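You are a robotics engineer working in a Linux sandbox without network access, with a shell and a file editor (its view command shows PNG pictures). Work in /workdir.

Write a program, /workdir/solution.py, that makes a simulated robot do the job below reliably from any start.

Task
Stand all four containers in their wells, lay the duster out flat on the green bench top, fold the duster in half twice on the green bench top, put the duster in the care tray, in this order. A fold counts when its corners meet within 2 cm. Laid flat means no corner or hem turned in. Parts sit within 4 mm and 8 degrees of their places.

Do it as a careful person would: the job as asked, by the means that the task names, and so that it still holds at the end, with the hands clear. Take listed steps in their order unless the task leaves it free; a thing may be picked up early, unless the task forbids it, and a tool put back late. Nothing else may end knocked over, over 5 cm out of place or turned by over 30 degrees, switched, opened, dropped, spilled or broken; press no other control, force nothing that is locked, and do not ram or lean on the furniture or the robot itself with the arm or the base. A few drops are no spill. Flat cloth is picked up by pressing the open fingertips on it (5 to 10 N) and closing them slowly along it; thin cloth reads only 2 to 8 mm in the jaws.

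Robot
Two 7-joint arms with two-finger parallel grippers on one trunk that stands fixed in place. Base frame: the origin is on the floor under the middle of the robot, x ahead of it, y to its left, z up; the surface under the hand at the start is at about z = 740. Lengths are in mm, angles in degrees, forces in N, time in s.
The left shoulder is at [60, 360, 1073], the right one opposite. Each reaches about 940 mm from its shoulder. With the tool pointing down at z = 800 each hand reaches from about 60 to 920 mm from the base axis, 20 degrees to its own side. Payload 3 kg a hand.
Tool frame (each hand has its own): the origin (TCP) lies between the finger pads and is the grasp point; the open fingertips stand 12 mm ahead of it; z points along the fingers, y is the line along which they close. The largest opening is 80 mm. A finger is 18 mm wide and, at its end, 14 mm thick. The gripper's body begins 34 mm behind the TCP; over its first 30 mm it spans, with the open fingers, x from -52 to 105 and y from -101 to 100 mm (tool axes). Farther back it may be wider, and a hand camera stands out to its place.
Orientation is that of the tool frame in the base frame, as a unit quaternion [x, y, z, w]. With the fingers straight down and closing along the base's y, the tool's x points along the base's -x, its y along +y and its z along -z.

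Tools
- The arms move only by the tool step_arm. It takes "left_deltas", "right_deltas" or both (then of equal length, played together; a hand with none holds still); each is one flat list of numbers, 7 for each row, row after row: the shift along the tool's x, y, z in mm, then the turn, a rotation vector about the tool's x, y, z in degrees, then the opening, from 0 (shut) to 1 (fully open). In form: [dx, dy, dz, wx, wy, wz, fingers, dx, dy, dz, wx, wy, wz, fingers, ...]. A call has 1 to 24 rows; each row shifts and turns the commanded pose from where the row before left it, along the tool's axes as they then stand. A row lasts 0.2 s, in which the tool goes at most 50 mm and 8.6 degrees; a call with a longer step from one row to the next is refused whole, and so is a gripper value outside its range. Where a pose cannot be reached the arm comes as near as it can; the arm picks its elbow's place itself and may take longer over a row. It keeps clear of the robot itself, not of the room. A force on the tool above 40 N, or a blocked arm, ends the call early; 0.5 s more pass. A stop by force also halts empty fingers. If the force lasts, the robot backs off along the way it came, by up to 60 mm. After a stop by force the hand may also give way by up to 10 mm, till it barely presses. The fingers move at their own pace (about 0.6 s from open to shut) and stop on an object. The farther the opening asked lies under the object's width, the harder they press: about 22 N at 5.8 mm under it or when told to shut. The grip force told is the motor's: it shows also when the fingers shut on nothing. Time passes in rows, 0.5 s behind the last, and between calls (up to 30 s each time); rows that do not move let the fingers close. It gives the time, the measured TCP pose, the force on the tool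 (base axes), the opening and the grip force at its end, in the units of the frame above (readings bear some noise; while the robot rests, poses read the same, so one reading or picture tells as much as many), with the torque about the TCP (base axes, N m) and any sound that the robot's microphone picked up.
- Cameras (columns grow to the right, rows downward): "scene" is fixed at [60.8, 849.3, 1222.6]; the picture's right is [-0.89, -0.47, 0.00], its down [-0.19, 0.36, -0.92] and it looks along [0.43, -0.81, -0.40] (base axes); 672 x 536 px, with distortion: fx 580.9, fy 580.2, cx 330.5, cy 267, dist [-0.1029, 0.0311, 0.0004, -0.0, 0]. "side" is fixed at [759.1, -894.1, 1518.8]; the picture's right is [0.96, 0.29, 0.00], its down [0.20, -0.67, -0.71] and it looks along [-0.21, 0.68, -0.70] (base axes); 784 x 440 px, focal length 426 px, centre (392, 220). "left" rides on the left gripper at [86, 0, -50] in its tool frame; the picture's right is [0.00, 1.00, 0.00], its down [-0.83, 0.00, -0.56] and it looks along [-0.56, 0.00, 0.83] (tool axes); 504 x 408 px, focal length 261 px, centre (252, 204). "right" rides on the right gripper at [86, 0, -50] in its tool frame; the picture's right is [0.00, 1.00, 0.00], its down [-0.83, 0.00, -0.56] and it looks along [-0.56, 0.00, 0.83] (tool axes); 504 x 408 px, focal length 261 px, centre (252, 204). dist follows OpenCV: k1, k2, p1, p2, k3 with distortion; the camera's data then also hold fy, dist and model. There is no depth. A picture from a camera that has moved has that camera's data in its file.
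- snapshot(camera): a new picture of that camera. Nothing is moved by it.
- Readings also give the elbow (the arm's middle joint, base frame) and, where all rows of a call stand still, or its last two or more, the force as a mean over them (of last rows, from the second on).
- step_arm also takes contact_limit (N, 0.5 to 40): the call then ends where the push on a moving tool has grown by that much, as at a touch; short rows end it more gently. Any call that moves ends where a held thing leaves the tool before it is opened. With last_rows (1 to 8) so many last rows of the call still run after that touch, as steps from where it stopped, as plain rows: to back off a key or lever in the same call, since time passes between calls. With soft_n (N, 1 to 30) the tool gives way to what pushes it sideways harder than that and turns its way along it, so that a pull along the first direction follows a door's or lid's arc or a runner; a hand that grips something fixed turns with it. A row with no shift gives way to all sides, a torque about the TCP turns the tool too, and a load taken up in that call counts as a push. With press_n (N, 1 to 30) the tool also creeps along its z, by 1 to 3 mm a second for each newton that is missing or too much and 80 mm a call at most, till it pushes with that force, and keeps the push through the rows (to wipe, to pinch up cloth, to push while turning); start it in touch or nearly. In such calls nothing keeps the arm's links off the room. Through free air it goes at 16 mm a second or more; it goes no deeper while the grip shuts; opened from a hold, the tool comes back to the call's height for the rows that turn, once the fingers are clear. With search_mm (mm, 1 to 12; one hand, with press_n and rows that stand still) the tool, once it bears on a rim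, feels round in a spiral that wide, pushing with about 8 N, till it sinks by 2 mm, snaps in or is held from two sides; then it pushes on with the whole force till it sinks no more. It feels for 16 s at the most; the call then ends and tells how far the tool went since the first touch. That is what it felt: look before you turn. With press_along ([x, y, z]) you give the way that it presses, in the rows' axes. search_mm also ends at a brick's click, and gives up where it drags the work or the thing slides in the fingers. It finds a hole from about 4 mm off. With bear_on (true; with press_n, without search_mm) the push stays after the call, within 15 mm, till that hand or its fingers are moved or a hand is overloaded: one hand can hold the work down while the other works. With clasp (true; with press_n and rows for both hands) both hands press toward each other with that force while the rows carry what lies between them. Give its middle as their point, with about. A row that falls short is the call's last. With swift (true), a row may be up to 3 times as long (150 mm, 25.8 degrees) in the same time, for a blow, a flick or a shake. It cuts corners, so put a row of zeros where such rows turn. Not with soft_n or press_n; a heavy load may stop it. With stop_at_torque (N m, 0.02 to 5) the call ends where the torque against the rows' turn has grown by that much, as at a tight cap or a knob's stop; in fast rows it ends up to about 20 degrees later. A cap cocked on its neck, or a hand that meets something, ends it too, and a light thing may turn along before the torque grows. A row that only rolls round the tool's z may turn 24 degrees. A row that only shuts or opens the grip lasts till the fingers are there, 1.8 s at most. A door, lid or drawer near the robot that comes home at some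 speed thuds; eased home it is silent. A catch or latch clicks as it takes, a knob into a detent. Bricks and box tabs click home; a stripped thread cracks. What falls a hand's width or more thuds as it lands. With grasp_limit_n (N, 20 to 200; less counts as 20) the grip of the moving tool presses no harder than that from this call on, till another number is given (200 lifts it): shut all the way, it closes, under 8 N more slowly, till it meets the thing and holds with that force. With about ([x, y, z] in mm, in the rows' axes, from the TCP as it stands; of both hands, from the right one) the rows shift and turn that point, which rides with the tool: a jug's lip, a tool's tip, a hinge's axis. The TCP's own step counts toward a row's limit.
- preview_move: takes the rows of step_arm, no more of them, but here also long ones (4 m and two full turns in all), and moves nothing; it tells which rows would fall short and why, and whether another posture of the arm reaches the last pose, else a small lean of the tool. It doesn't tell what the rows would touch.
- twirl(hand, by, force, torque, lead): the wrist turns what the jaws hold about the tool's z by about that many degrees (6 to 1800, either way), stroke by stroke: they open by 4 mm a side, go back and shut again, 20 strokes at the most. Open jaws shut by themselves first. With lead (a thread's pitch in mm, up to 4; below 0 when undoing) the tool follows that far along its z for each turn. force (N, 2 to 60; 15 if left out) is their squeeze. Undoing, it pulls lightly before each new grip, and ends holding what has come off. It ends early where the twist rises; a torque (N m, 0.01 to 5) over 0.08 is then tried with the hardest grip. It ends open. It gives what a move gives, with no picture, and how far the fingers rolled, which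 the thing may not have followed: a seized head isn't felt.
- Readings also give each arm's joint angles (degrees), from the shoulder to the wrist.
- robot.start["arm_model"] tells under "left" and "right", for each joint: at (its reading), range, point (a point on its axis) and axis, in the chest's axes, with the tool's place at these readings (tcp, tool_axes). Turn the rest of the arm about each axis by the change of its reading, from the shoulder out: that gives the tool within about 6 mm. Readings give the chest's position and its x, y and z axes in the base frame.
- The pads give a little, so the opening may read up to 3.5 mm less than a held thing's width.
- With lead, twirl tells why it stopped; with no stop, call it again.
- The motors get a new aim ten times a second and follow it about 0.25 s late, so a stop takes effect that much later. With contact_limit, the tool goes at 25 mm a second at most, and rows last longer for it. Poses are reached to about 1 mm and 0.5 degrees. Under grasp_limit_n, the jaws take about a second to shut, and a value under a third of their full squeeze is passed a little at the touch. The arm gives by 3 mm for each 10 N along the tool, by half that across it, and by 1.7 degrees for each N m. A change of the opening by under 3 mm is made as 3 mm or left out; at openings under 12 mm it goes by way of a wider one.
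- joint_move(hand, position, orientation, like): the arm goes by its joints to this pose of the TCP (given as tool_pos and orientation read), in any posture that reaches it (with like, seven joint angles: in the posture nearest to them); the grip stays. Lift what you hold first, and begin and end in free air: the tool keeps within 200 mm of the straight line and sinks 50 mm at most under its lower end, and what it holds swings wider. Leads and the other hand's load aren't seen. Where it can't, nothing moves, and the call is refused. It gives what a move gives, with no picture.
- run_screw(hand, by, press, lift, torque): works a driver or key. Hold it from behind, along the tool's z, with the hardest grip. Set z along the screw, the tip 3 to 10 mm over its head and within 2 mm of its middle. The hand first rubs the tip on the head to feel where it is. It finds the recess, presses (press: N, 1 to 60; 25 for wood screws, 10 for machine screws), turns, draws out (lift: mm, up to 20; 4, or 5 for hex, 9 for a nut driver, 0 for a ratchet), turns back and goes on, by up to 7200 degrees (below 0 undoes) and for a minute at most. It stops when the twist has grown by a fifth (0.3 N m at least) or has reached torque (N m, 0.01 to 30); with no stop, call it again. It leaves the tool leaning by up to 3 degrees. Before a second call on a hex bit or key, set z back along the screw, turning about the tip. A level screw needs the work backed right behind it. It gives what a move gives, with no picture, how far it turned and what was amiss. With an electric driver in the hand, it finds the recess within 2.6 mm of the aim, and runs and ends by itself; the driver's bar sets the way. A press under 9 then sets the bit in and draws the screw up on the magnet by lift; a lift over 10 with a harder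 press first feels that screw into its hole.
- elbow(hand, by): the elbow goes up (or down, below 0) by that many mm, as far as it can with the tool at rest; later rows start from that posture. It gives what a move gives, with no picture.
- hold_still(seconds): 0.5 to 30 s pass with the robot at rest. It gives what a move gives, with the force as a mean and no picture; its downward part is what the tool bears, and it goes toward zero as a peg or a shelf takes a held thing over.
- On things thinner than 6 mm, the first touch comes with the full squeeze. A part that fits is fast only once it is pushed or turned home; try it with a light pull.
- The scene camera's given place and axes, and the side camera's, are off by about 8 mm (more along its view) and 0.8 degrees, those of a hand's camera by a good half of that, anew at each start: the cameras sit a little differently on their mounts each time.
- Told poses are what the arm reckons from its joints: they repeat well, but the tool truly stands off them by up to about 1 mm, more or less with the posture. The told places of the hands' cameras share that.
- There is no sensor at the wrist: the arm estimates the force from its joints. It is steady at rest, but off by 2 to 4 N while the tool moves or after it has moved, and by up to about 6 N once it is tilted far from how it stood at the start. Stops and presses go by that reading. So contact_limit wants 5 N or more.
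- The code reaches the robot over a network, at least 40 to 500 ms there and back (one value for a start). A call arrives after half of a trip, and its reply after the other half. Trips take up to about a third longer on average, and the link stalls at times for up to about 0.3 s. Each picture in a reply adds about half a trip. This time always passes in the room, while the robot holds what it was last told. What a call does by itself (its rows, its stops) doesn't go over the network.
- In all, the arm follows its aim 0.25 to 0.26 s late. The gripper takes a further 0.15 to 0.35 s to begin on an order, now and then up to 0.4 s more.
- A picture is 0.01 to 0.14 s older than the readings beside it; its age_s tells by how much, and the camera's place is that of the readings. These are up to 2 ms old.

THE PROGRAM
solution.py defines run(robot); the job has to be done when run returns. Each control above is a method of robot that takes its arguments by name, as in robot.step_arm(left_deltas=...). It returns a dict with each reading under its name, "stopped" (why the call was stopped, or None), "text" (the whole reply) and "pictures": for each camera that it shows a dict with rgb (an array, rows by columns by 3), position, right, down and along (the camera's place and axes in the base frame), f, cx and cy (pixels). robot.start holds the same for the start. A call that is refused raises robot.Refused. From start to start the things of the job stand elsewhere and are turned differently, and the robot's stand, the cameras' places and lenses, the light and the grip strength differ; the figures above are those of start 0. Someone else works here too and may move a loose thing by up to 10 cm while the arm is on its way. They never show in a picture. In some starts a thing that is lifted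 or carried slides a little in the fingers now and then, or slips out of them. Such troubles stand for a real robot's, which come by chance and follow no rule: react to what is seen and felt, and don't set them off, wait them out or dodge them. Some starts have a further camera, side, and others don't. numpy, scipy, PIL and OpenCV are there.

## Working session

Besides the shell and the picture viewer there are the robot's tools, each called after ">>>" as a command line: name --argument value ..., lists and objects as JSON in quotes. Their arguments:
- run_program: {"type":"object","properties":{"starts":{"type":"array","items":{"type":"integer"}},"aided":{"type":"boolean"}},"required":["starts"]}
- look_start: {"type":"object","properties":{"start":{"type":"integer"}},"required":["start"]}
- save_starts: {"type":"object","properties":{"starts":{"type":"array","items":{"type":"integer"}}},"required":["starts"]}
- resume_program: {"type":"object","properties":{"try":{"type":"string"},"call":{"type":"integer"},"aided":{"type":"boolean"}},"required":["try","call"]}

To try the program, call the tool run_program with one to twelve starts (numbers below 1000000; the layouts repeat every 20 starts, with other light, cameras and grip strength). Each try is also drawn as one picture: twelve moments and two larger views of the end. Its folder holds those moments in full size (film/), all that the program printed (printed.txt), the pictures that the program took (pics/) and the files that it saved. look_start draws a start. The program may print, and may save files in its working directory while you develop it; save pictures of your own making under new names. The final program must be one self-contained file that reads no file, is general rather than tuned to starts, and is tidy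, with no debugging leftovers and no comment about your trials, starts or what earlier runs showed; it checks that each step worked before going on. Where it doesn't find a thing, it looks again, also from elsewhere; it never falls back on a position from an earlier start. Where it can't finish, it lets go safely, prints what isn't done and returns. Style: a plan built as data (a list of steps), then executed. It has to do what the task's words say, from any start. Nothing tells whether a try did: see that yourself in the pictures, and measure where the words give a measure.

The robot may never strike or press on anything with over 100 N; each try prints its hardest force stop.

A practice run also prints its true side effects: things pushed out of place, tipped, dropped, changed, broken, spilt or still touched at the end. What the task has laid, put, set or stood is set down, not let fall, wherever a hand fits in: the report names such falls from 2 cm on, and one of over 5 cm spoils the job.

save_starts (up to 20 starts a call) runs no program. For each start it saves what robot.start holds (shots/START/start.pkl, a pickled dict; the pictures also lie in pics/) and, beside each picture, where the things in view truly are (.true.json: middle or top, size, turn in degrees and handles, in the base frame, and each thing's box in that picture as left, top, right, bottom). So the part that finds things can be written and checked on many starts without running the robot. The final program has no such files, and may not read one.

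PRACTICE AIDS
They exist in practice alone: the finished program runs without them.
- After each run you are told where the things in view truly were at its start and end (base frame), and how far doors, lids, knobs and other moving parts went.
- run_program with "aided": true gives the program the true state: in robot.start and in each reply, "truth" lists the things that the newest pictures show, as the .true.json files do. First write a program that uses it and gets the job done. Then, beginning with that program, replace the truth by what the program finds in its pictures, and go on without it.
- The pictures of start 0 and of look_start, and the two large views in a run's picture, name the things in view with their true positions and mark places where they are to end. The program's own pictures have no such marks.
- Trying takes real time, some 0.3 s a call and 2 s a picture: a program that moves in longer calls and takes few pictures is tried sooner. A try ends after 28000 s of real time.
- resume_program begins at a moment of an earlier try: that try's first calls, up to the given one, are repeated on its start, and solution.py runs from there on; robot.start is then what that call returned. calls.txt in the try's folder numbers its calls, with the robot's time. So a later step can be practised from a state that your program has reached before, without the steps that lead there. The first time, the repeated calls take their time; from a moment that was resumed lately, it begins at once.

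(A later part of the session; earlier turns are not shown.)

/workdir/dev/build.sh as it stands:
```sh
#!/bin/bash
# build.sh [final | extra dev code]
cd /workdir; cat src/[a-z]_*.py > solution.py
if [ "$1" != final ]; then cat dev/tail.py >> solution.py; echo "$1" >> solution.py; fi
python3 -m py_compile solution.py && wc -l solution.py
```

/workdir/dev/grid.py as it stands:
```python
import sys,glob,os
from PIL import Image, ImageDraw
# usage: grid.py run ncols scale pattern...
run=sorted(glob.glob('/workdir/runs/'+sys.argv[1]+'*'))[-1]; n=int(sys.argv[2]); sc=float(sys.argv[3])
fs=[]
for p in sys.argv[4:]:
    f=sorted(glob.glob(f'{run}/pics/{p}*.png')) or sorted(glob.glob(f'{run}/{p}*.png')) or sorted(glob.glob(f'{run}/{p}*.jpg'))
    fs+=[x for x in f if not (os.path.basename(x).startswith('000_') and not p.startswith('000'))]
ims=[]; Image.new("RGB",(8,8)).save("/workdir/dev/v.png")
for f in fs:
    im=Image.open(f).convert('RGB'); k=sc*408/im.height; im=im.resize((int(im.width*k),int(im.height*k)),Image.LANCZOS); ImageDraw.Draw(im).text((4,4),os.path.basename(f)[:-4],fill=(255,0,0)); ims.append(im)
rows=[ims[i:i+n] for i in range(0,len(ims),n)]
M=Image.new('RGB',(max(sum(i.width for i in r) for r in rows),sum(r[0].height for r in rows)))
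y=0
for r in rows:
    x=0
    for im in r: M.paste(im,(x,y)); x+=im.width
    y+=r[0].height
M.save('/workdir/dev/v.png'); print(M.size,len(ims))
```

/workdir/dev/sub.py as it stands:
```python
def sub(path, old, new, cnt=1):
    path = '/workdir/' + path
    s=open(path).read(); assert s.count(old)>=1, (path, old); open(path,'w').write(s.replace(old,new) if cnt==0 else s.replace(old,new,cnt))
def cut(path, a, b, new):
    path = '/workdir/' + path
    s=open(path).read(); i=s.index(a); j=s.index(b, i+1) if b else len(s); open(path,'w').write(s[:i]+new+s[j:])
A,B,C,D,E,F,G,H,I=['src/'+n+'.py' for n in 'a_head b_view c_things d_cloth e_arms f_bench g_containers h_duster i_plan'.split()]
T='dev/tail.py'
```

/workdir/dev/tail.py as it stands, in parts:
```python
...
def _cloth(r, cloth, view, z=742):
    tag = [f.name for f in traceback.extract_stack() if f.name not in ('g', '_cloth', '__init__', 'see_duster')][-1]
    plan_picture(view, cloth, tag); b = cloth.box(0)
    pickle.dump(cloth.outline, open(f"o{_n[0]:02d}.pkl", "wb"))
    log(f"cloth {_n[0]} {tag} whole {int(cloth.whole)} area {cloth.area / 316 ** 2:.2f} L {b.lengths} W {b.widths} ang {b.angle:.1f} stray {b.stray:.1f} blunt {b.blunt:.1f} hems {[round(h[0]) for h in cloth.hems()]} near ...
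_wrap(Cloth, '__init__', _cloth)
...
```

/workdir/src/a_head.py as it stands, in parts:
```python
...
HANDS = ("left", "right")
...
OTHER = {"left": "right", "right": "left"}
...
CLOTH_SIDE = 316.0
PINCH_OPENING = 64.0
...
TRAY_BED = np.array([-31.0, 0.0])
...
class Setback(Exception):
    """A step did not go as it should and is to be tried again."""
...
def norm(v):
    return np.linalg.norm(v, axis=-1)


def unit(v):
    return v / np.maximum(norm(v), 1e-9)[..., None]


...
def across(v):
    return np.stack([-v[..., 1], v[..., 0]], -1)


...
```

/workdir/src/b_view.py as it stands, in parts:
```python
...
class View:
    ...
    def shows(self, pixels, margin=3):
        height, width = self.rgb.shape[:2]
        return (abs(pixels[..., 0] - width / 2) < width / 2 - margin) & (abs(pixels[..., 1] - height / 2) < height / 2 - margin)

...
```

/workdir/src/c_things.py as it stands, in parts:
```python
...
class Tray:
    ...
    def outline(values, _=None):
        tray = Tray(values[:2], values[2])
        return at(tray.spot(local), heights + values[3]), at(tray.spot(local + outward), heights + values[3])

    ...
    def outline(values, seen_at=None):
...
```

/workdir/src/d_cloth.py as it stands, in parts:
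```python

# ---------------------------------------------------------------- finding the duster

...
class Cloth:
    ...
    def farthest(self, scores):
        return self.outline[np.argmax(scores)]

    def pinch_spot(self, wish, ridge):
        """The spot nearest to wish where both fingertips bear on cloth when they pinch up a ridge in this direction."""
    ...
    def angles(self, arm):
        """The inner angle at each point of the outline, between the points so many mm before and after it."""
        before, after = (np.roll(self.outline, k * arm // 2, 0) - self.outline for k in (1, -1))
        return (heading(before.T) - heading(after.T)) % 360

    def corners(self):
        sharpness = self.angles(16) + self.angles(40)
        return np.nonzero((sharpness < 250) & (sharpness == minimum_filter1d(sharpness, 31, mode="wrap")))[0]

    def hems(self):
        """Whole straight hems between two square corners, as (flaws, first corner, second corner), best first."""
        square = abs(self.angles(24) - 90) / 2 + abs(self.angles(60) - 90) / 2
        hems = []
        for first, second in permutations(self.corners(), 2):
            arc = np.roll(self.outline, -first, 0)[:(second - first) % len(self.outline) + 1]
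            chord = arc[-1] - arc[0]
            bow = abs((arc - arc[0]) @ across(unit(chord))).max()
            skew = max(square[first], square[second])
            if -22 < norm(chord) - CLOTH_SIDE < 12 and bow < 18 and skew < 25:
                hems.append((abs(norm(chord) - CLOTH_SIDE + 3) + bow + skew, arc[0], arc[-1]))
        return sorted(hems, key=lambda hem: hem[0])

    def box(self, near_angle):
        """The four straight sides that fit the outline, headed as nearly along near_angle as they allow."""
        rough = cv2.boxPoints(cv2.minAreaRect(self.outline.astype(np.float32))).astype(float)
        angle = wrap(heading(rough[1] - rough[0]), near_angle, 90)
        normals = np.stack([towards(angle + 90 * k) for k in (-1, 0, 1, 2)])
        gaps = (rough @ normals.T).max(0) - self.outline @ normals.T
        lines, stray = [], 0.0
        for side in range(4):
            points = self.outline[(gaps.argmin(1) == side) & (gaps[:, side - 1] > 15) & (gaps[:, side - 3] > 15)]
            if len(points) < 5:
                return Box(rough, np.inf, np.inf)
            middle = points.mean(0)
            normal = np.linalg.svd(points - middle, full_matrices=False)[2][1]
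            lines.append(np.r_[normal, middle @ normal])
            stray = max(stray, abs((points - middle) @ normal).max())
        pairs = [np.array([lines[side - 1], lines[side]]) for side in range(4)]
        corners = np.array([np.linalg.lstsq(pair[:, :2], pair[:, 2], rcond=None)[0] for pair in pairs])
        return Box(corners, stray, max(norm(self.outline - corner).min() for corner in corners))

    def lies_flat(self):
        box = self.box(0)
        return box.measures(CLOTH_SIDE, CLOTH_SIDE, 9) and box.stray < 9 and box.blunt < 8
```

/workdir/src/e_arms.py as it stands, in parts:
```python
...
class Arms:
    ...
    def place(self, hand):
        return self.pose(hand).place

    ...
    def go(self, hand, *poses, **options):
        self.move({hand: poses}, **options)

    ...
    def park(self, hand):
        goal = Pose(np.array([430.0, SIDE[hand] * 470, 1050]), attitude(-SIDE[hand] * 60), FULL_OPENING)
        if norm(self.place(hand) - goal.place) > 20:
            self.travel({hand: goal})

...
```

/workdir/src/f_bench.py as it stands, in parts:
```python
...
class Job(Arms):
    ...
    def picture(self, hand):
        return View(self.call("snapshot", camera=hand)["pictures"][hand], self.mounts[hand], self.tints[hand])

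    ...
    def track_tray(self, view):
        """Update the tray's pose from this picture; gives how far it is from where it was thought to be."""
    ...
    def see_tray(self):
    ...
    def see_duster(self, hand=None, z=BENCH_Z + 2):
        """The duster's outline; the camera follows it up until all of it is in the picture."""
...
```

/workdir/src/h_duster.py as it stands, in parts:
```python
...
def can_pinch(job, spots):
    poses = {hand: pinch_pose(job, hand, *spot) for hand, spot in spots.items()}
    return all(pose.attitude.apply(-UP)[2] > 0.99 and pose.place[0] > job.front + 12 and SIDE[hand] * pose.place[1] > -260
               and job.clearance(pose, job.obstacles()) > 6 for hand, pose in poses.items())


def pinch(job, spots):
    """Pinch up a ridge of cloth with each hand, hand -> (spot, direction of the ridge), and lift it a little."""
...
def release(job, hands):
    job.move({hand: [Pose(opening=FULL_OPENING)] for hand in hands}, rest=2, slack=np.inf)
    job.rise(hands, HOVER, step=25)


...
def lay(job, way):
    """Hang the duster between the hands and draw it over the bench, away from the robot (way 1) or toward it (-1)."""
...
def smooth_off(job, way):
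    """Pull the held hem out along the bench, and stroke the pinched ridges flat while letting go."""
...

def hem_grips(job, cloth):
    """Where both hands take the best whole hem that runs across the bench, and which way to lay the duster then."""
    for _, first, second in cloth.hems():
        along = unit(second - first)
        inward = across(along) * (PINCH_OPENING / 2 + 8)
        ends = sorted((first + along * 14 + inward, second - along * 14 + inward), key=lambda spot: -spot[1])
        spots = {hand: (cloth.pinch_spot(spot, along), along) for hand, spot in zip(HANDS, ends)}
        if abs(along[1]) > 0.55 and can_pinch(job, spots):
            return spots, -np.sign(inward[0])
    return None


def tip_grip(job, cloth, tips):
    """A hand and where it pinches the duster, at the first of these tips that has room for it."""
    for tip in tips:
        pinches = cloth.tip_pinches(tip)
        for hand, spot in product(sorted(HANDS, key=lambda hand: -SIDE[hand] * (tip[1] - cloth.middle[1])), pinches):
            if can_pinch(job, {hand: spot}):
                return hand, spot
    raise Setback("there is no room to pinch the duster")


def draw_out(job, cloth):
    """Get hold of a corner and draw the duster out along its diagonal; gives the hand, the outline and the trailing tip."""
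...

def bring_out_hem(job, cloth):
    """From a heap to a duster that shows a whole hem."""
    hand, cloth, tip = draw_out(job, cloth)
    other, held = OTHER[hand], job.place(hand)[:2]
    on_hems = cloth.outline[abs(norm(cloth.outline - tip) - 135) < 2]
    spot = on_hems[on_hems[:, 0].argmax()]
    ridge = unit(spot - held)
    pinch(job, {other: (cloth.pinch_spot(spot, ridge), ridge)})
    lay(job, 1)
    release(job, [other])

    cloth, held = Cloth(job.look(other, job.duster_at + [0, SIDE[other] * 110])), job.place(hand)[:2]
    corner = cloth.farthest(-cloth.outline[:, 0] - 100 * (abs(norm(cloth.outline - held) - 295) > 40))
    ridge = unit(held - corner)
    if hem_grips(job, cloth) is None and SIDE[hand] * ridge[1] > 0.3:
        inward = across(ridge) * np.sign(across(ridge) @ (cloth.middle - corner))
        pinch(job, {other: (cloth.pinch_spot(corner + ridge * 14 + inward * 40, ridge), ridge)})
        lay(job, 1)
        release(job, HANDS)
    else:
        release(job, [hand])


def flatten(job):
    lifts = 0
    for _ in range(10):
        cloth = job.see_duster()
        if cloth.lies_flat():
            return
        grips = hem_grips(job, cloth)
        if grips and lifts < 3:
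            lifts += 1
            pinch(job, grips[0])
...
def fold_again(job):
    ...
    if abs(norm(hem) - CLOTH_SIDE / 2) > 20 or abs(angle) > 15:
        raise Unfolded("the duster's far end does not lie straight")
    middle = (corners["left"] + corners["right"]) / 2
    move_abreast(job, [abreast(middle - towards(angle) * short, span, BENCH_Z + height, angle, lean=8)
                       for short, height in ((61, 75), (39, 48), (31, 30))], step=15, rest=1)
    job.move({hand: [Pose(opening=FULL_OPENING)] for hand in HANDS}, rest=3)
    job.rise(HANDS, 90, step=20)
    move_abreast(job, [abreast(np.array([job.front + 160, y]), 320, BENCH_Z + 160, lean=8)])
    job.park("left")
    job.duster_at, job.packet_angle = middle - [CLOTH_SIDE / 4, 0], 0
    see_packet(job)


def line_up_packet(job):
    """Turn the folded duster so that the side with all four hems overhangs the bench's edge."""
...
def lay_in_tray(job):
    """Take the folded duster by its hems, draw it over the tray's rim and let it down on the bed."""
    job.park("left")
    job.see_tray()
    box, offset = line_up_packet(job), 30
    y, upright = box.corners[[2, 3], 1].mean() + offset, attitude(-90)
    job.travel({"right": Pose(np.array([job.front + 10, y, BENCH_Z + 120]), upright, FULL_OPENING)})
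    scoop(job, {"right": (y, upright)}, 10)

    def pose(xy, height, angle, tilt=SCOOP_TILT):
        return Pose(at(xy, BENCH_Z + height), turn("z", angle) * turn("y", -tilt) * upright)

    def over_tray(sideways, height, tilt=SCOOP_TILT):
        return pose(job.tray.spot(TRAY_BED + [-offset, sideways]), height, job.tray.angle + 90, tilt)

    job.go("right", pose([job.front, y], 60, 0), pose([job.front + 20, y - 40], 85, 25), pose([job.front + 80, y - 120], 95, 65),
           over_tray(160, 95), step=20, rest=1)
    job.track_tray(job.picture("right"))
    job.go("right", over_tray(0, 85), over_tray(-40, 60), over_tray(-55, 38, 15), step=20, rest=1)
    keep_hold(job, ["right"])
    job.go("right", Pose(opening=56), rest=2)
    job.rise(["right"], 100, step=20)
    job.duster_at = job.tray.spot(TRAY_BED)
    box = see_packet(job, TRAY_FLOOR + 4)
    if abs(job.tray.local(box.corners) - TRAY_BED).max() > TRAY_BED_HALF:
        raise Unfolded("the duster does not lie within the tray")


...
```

```bash
cd /workdir; cut -c1-230 runs/065_start3/log.txt | tail -n +7; python3 dev/grid.py 065_start3 6 0.75 d0 d1 d2
```

```text
  276 #138 pinch {'left': ([533.0, 29.0], -138)}
  289 #142   pinched [8.2]
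  303 #147 cloth 2 trail whole 1 area 0.27 L [198.   81.3] W [220.7 194.5] ang 3.6 stray 28.1 blunt 25.9 hems [] near [ 91.8 150.3] T (489,223,13) (518,291,9) (583,148,13) (452,73,3) sides [ 74. 157. 151. 155.] max 228 open 0.26 t
  310 #150 pinch {'right': ([482.0, 102.0], 51)}
  327 #154   pinched [2.2]
  341 #159 cloth 3 trail whole 1 area 0.54 L [175.5 177.4] W [293.8 398.7] ang 11.1 stray 36.6 blunt 46.8 hems [] near [86.3 74.7] T (493,-79,6) (525,150,5) (463,-116,3) (513,-252,67) sides [231. 273. 158. 185.] max 407 open 0.52 
  341 #159 pinch {'left': ([537.0, 10.0], 74)}
  360 #163   pinched [3.5]
  360 #163 lay 1 span 231
  382 #171 cloth 4 bring_out_hem whole 1 area 0.39 L [263.6  81.9] W [219.2 231.5] ang -24.8 stray 44.9 blunt 20.2 hems [] near [ 49.3 210.4] T (422,47,1) (513,218,9) (475,107,5) (598,-117,27) sides [194. 117. 256. 242.] max 346 o
  382 #171 pinch {'left': ([439.0, 78.0], -37)}
  384 #172 == setback in 'lay the duster flat': the left hand fell short of [439.  78. 870.]
  400 #179 cloth 5 flatten whole 1 area 0.47 L [306.7 131.5] W [259.7 281.2] ang -31.8 stray 38.9 blunt 34.6 hems [] near [ 66.2 231.5] T (420,43,1) (515,217,10) (476,106,5) (625,-132,1) sides [198. 118. 281. 270.] max 366 open 0.
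  400 #179 pinch {'right': ([595.0, -98.0], 72)}
  418 #183   pinched [2.9]
  433 #188 cloth 6 trail whole 1 area 0.47 L [241.5 174.8] W [299.3 225.3] ang 45.5 stray 44.3 blunt 40.9 hems [] near [169.4  29.7] T (550,-12,1) (465,100,1) (506,56,3) (518,-245,30) sides [141.  60. 302. 237.] max 350 open 0.46 
  442 #191 pinch {'left': ([452.0, 89.0], -68)}
  460 #195   pinched [2.8]
  475 #200 cloth 7 trail whole 1 area 0.55 L [226.9 130.9] W [370.3 335. ] ang 3.1 stray 45.1 blunt 52.6 hems [] near [ 29.9 112.4] T (484,50,1) (512,298,18) (523,120,4) (421,-88,2) sides [250. 179. 232. 152.] max 397 open 0.53 to
  475 #200 pinch {'right': ([537.0, -14.0], -85)}
  495 #204   pinched [2.6]
  495 #204 lay 1 span 295
  515 #212 cloth 8 bring_out_hem whole 1 area 0.59 L [152.  226.7] W [318.9 321.9] ang 14.4 stray 31.7 blunt 27.0 hems [] near [145.4  55.3] T (478,-63,1) (588,183,1) (420,105,1) (503,-191,1) sides [269. 185. 307. 130.] max 384 op
  515 #212 pinch {'right': ([461.0, -32.0], 49)}
  533 #216 == setback in 'lay the duster flat': the duster is not between the fingers
  551 #223 cloth 9 flatten whole 1 area 0.64 L [171.8 284.9] W [346.7 294.7] ang 11.4 stray 31.2 blunt 32.9 hems [11] near [143.9  56.2] T (474,-5,1) (622,214,12) (395,159,1) (476,-142,1) sides [265. 234. 312. 137.] max 385 open 0
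  551 #223 pinch {'left': ([439.0, 155.0], -75), 'right': ([512.0, -118.0], -75)}
  567 #227   pinched [2.5, 2.5]
  567 #227 lay -1.0 span 283
  599 #238 cloth 10 flatten whole 1 area 0.99 L [319.3 313.4] W [313.  312.3] ang -0.2 stray 3.1 blunt 2.6 hems [7, 9, 10, 10] near [13.4 21.3] T (669,-126,1) (672,189,1) (359,188,1) (353,-124,1) sides [315. 313. 312. 316.] max 44
  599 #238 == done: lay the duster flat
  601 #240 cloth 11 fold_in_half whole 1 area 0.99 L [319.2 313.1] W [313.  312.2] ang -0.2 stray 3.1 blunt 3.0 hems [8, 8, 9, 9] near [13.3 21.3] T (669,-126,1) (672,189,1) (359,188,1) (353,-124,1) sides [315. 313. 312. 316.] max
  601 #240 pinch {'left': ([517.0, 174.0], 89), 'right': ([512.0, -112.0], 89)}
  624 #244   pinched [2.8, 3.0]
  644 #252 cloth 12 see_strip whole 1 area 0.50 L [159.  158.4] W [319.6 315.5] ang 0.1 stray 2.0 blunt 3.9 hems [8, 16] near [75.6 76.4] T (420,-129,1) (420,188,7) (417,187,8) (417,-131,3) sides [317.   3. 318.   4.] max 319 open
  644 #252 == done: fold the duster in half
  646 #254 cloth 13 see_strip whole 1 area 0.51 L [159.3 158.7] W [319.8 315.6] ang 0.1 stray 1.9 blunt 3.5 hems [7, 17] near [75.5 76. ] T (420,-129,1) (420,188,7) (417,187,8) (417,-131,3) sides [317.   3. 318.   4.] max 319 open
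  646 #254 slide [494.3  27.5] 90.1 -> [480.9   0. ] 0
  667 #261 cloth 14 see_strip whole 1 area 0.50 L [318.9 319.2] W [158.2 157.7] ang 1.1 stray 1.7 blunt 2.8 hems [10, 15] near [-14.6 -18.4] T (324,71,-1) (641,78,6) (639,79,7) (322,73,0) sides [317.   2. 317.   3.] max 319 open 0
  684 #265   scooped [2.8, 2.8]
  688 #267 cloth 15 fold_again whole 0 area 0.30 L [ 18.8 219.4] W [408.8 402. ] ang -1.6 stray 53.2 blunt 165.6 hems [] near [184.8  98.4] T (535,72,91) (634,76,6) (632,78,7) (535,72,93) sides [131.   3. 130.   2.] max 132 open 0
  688 #268 cloth 16 fold_again whole 0 area 0.31 L [205. 254.] W [253.6  51.7] ang -19.2 stray 46.9 blunt 45.7 hems [] near [103.8 142.7] T (535,72,91) (634,76,6) (632,78,7) (535,72,93) sides [131.   3. 130.   2.] max 132 open 0.3
  707 #275 cloth 17 see_packet whole 1 area 0.25 L [155.8 162.4] W [160.9 157.1] ang -5.6 stray 1.4 blunt 3.1 hems [] near [130.9 143.7] T (632,70,8) (639,73,5) (638,74,6) (642,71,7) sides [ 8.  2.  5. 10.] max 10 open 0.27 top 20
  707 #275 == done: fold the duster in half again
  714 #279 cloth 18 see_packet whole 1 area 0.25 L [155.7 162.5] W [161.1 157. ] ang -5.6 stray 1.4 blunt 3.4 hems [] near [130.7 143.5] T (632,70,8) (639,73,5) (638,74,6) (642,71,7) sides [ 8.  2.  5. 10.] max 10 open 0.27 top 20
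  714 #279 slide [555.4   2. ] -5.6 -> [398.6   0. ] 90
  730 #285 cloth 19 see_packet whole 1 area 0.25 L [160. 156.] W [161.5 156.8] ang -1.1 stray 1.6 blunt 4.0 hems [] near [-21.5 -16.4] T (325,72,8) (322,80,1) (320,78,1) (323,82,2) sides [11.  3.  5. 12.] max 12 open 0.27 top 17
  746 #289   scooped [4.2]
  750 #291 == setback in 'put the duster in the tray': the tray is not in sight
(1836, 1224) 19
```

View /workdir/dev/v.png

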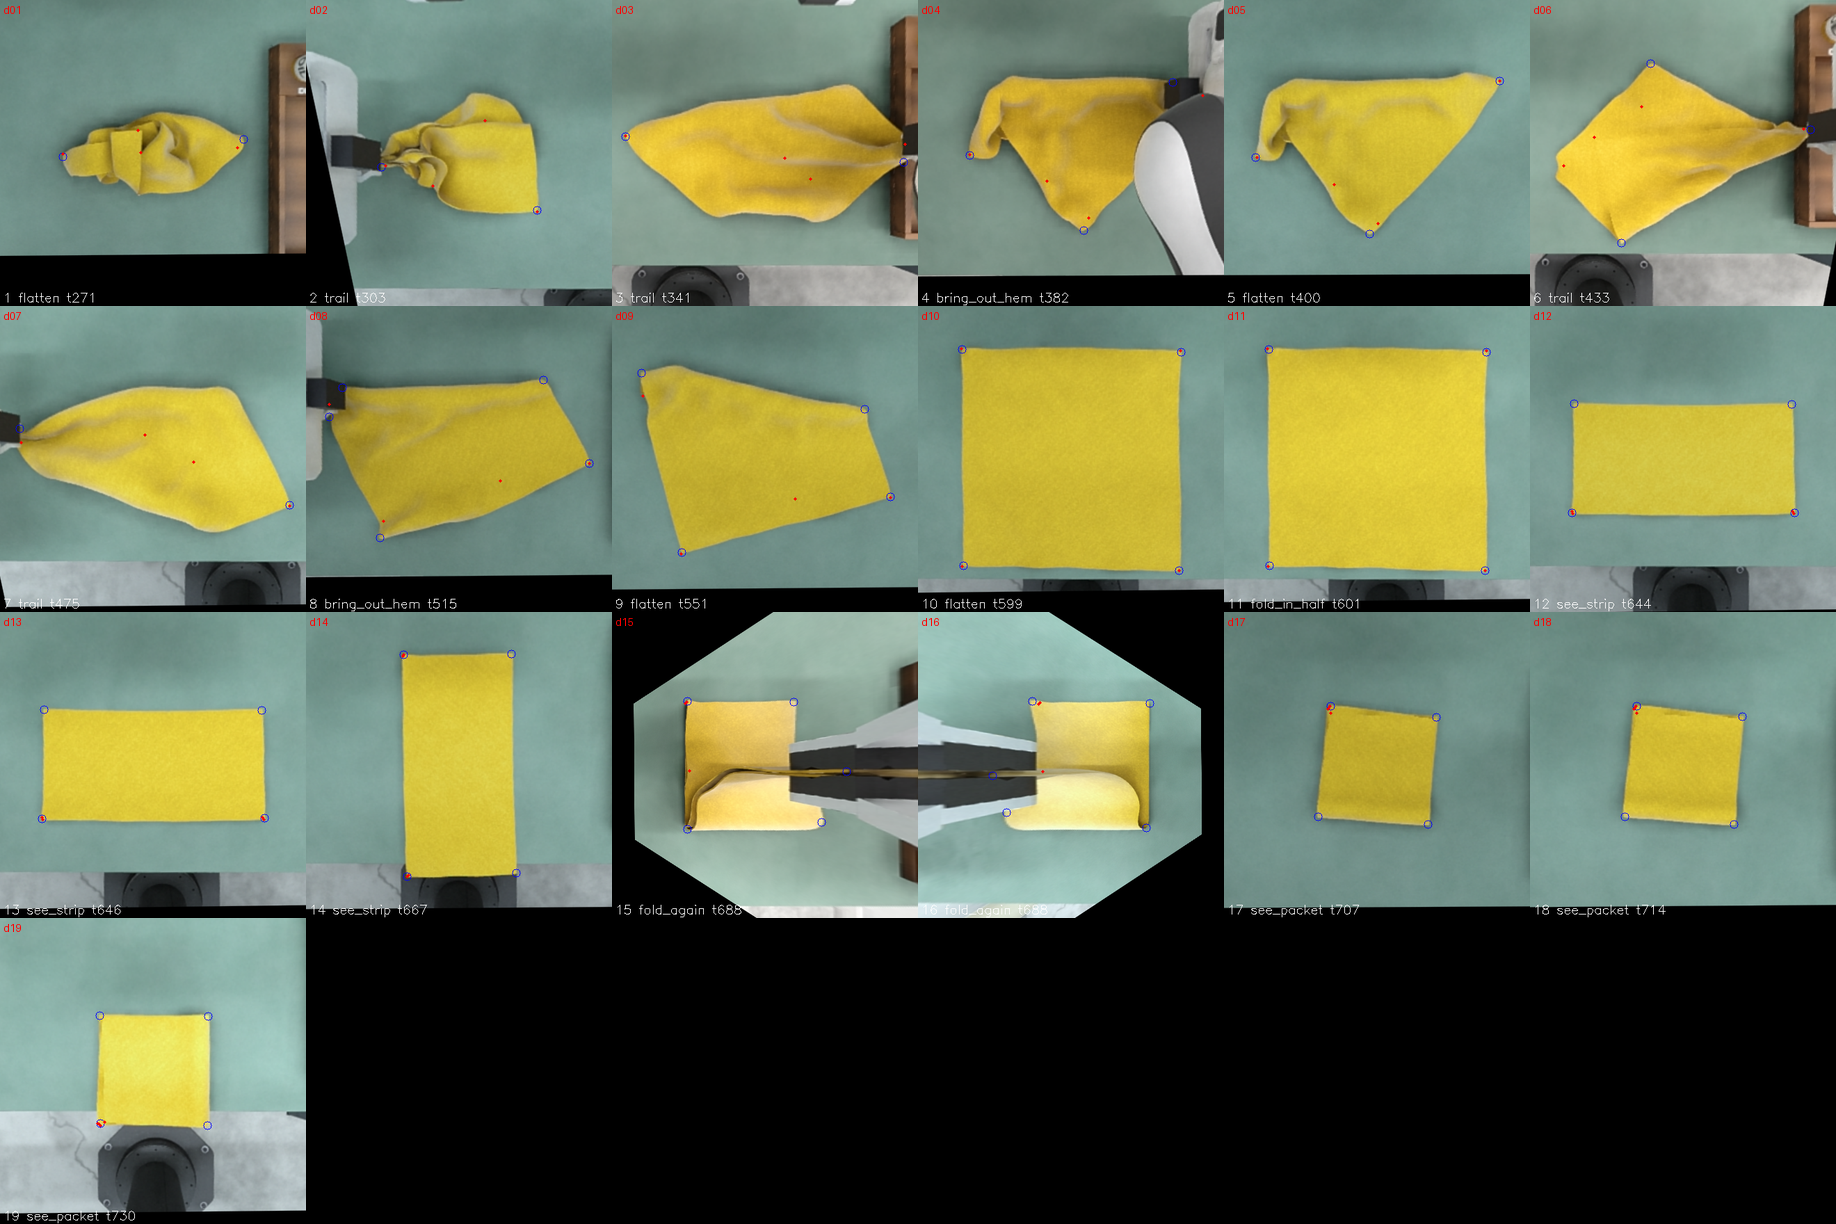

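```bash
cd /workdir; python3 dev/grid.py 065_start3 3 1.0 s291 s267 film/11
```

```text
(1660, 408) 3
```

View /workdir/dev/v.png

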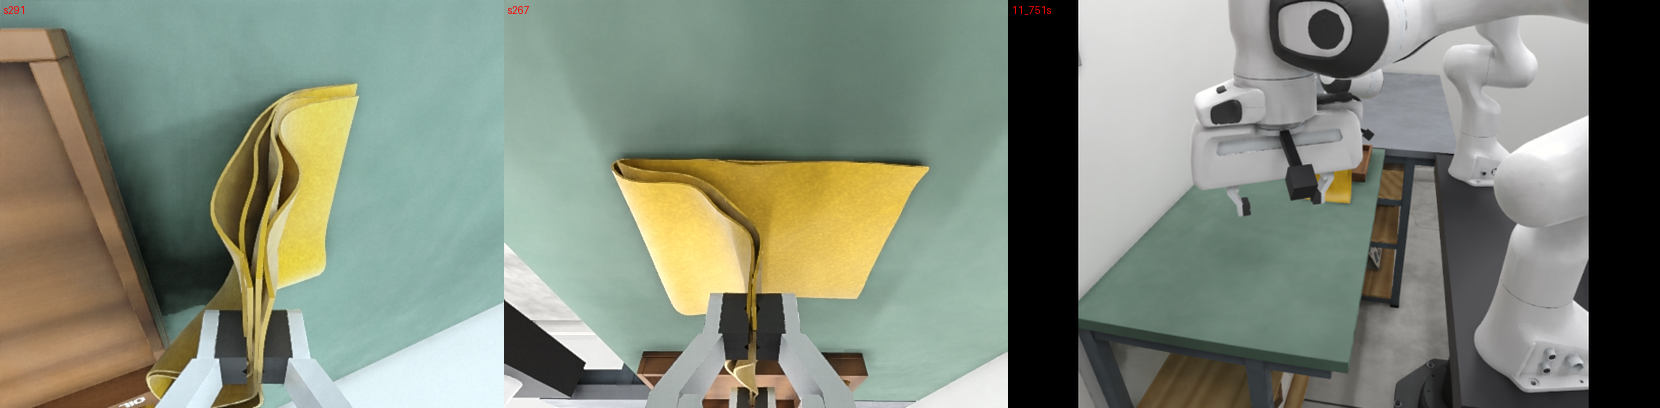

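```bash
cd /workdir/dev; python3 - <<'EOF'
from sub import *
cut(H,'def hem_grips(','def tip_grip','''def hem_grips(job, cloth, hems):
    """Where both hands take the first of these hems that runs across the bench, and which way to lay the duster then."""
    for first, second in hems:
        along = unit(second - first)
        inward = across(along) * np.sign(across(along) @ (cloth.middle - first)) * (PINCH_OPENING / 2 + 8)
        ends = sorted((first + along * 14 + inward, second - along * 14 + inward), key=lambda spot: -spot[1])
        spots = {hand: (cloth.pinch_spot(spot, along), along) for hand, spot in zip(HANDS, ends)}
        if abs(along[1]) > 0.55 and can_pinch(job, spots):
            return spots, -np.sign(inward[0])
    return None


''')
cut(H,'def bring_out_hem(','# ------','''def bring_out_hem(job, cloth):
    """From a heap to a duster with a hem that runs from one corner toward the robot; gives that corner."""
    hand, cloth, tip = draw_out(job, cloth)
    on_hems = cloth.outline[abs(norm(cloth.outline - tip) - 135) < 2]
    spot = on_hems[on_hems[:, 0].argmax()]
    ridge = unit(spot - job.place(hand)[:2])
    pinch(job, {OTHER[hand]: (cloth.pinch_spot(spot, ridge), ridge)})
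    lay(job, 1)
    corner = job.place(hand)[:2]
    release(job, HANDS)
    return corner


def flatten(job):
    """Lay the duster out from a hem until it is a full square; bring a hem out first wherever none shows."""
    corner, lifts = None, 0
    for _ in range(12):
        cloth = job.see_duster()
        if cloth.lies_flat():
            return
        grips = hem_grips(job, cloth, cloth.hems() + ([] if corner is None else cloth.hems_toward(corner)))
        if grips and lifts < 3:
            corner, lifts = None, lifts + 1
            pinch(job, grips[0])
            lay(job, grips[1])
            smooth_off(job, grips[1])
        else:
            corner, lifts = bring_out_hem(job, cloth), 0
    raise Setback("the duster will not lie flat")


''')
cut(D,'    def hems(self):','    def box(','''    def hems(self):
        """Whole straight hems, each given by the two square corners at its ends, the best first."""
        square = abs(self.angles(24) - 90) / 2 + abs(self.angles(60) - 90) / 2
        hems = []
        for first, second in permutations(self.corners(), 2):
            arc = np.roll(self.outline, -first, 0)[:(second - first) % len(self.outline) + 1]
            chord = arc[-1] - arc[0]
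            bow = abs((arc - arc[0]) @ across(unit(chord))).max()
            skew = max(square[first], square[second])
            if -22 < norm(chord) - CLOTH_SIDE < 12 and bow < 18 and skew < 25:
                hems.append((abs(norm(chord) - CLOTH_SIDE + 3) + bow + skew, arc[0], arc[-1]))
        return [hem[1:] for hem in sorted(hems, key=lambda hem: hem[0])]

    def hems_toward(self, corner):
        """The stretch of hem from the tip nearest the robot toward a known corner, if it is long enough."""
        tip = self.farthest(-self.outline[:, 0] - 100 * (abs(norm(self.outline - corner) - 280) > 50))
        ends = self.outline[abs(norm(self.outline - tip) - 268) < 3]
        return [(tip, end) for end in ends[np.argsort(norm(ends - corner))[:1]] if norm(end - corner) < 90]

''')
sub(T,"hems {[round(h[0]) for h in cloth.hems()]}","hems {len(cloth.hems())}")
sub(H,'''    job.park("left")
    job.see_tray()
    box, offset = line_up_packet(job), 30
''','''    job.park("left")
    job.see_tray()
    box, offset = line_up_packet(job), 30
''')
sub(H,'''           over_tray(160, 95), step=20, rest=1)
    job.track_tray(job.picture("right"))
    job.go("right", over_tray(0, 85), over_tray(-40, 60), over_tray(-55, 38, 15), step=20, rest=1)
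''','''           over_tray(160, 95), over_tray(0, 85), over_tray(-40, 60), over_tray(-55, 38, 15), step=20, rest=1)
''')
sub(H,'''    job.duster_at = job.tray.spot(TRAY_BED)
''','''    job.see_tray()
    job.duster_at = job.tray.spot(TRAY_BED)
''')
EOF
cd ..; dev/build.sh "LIMIT=4200; MAXSB=7"
```

```text
1618 solution.py
```

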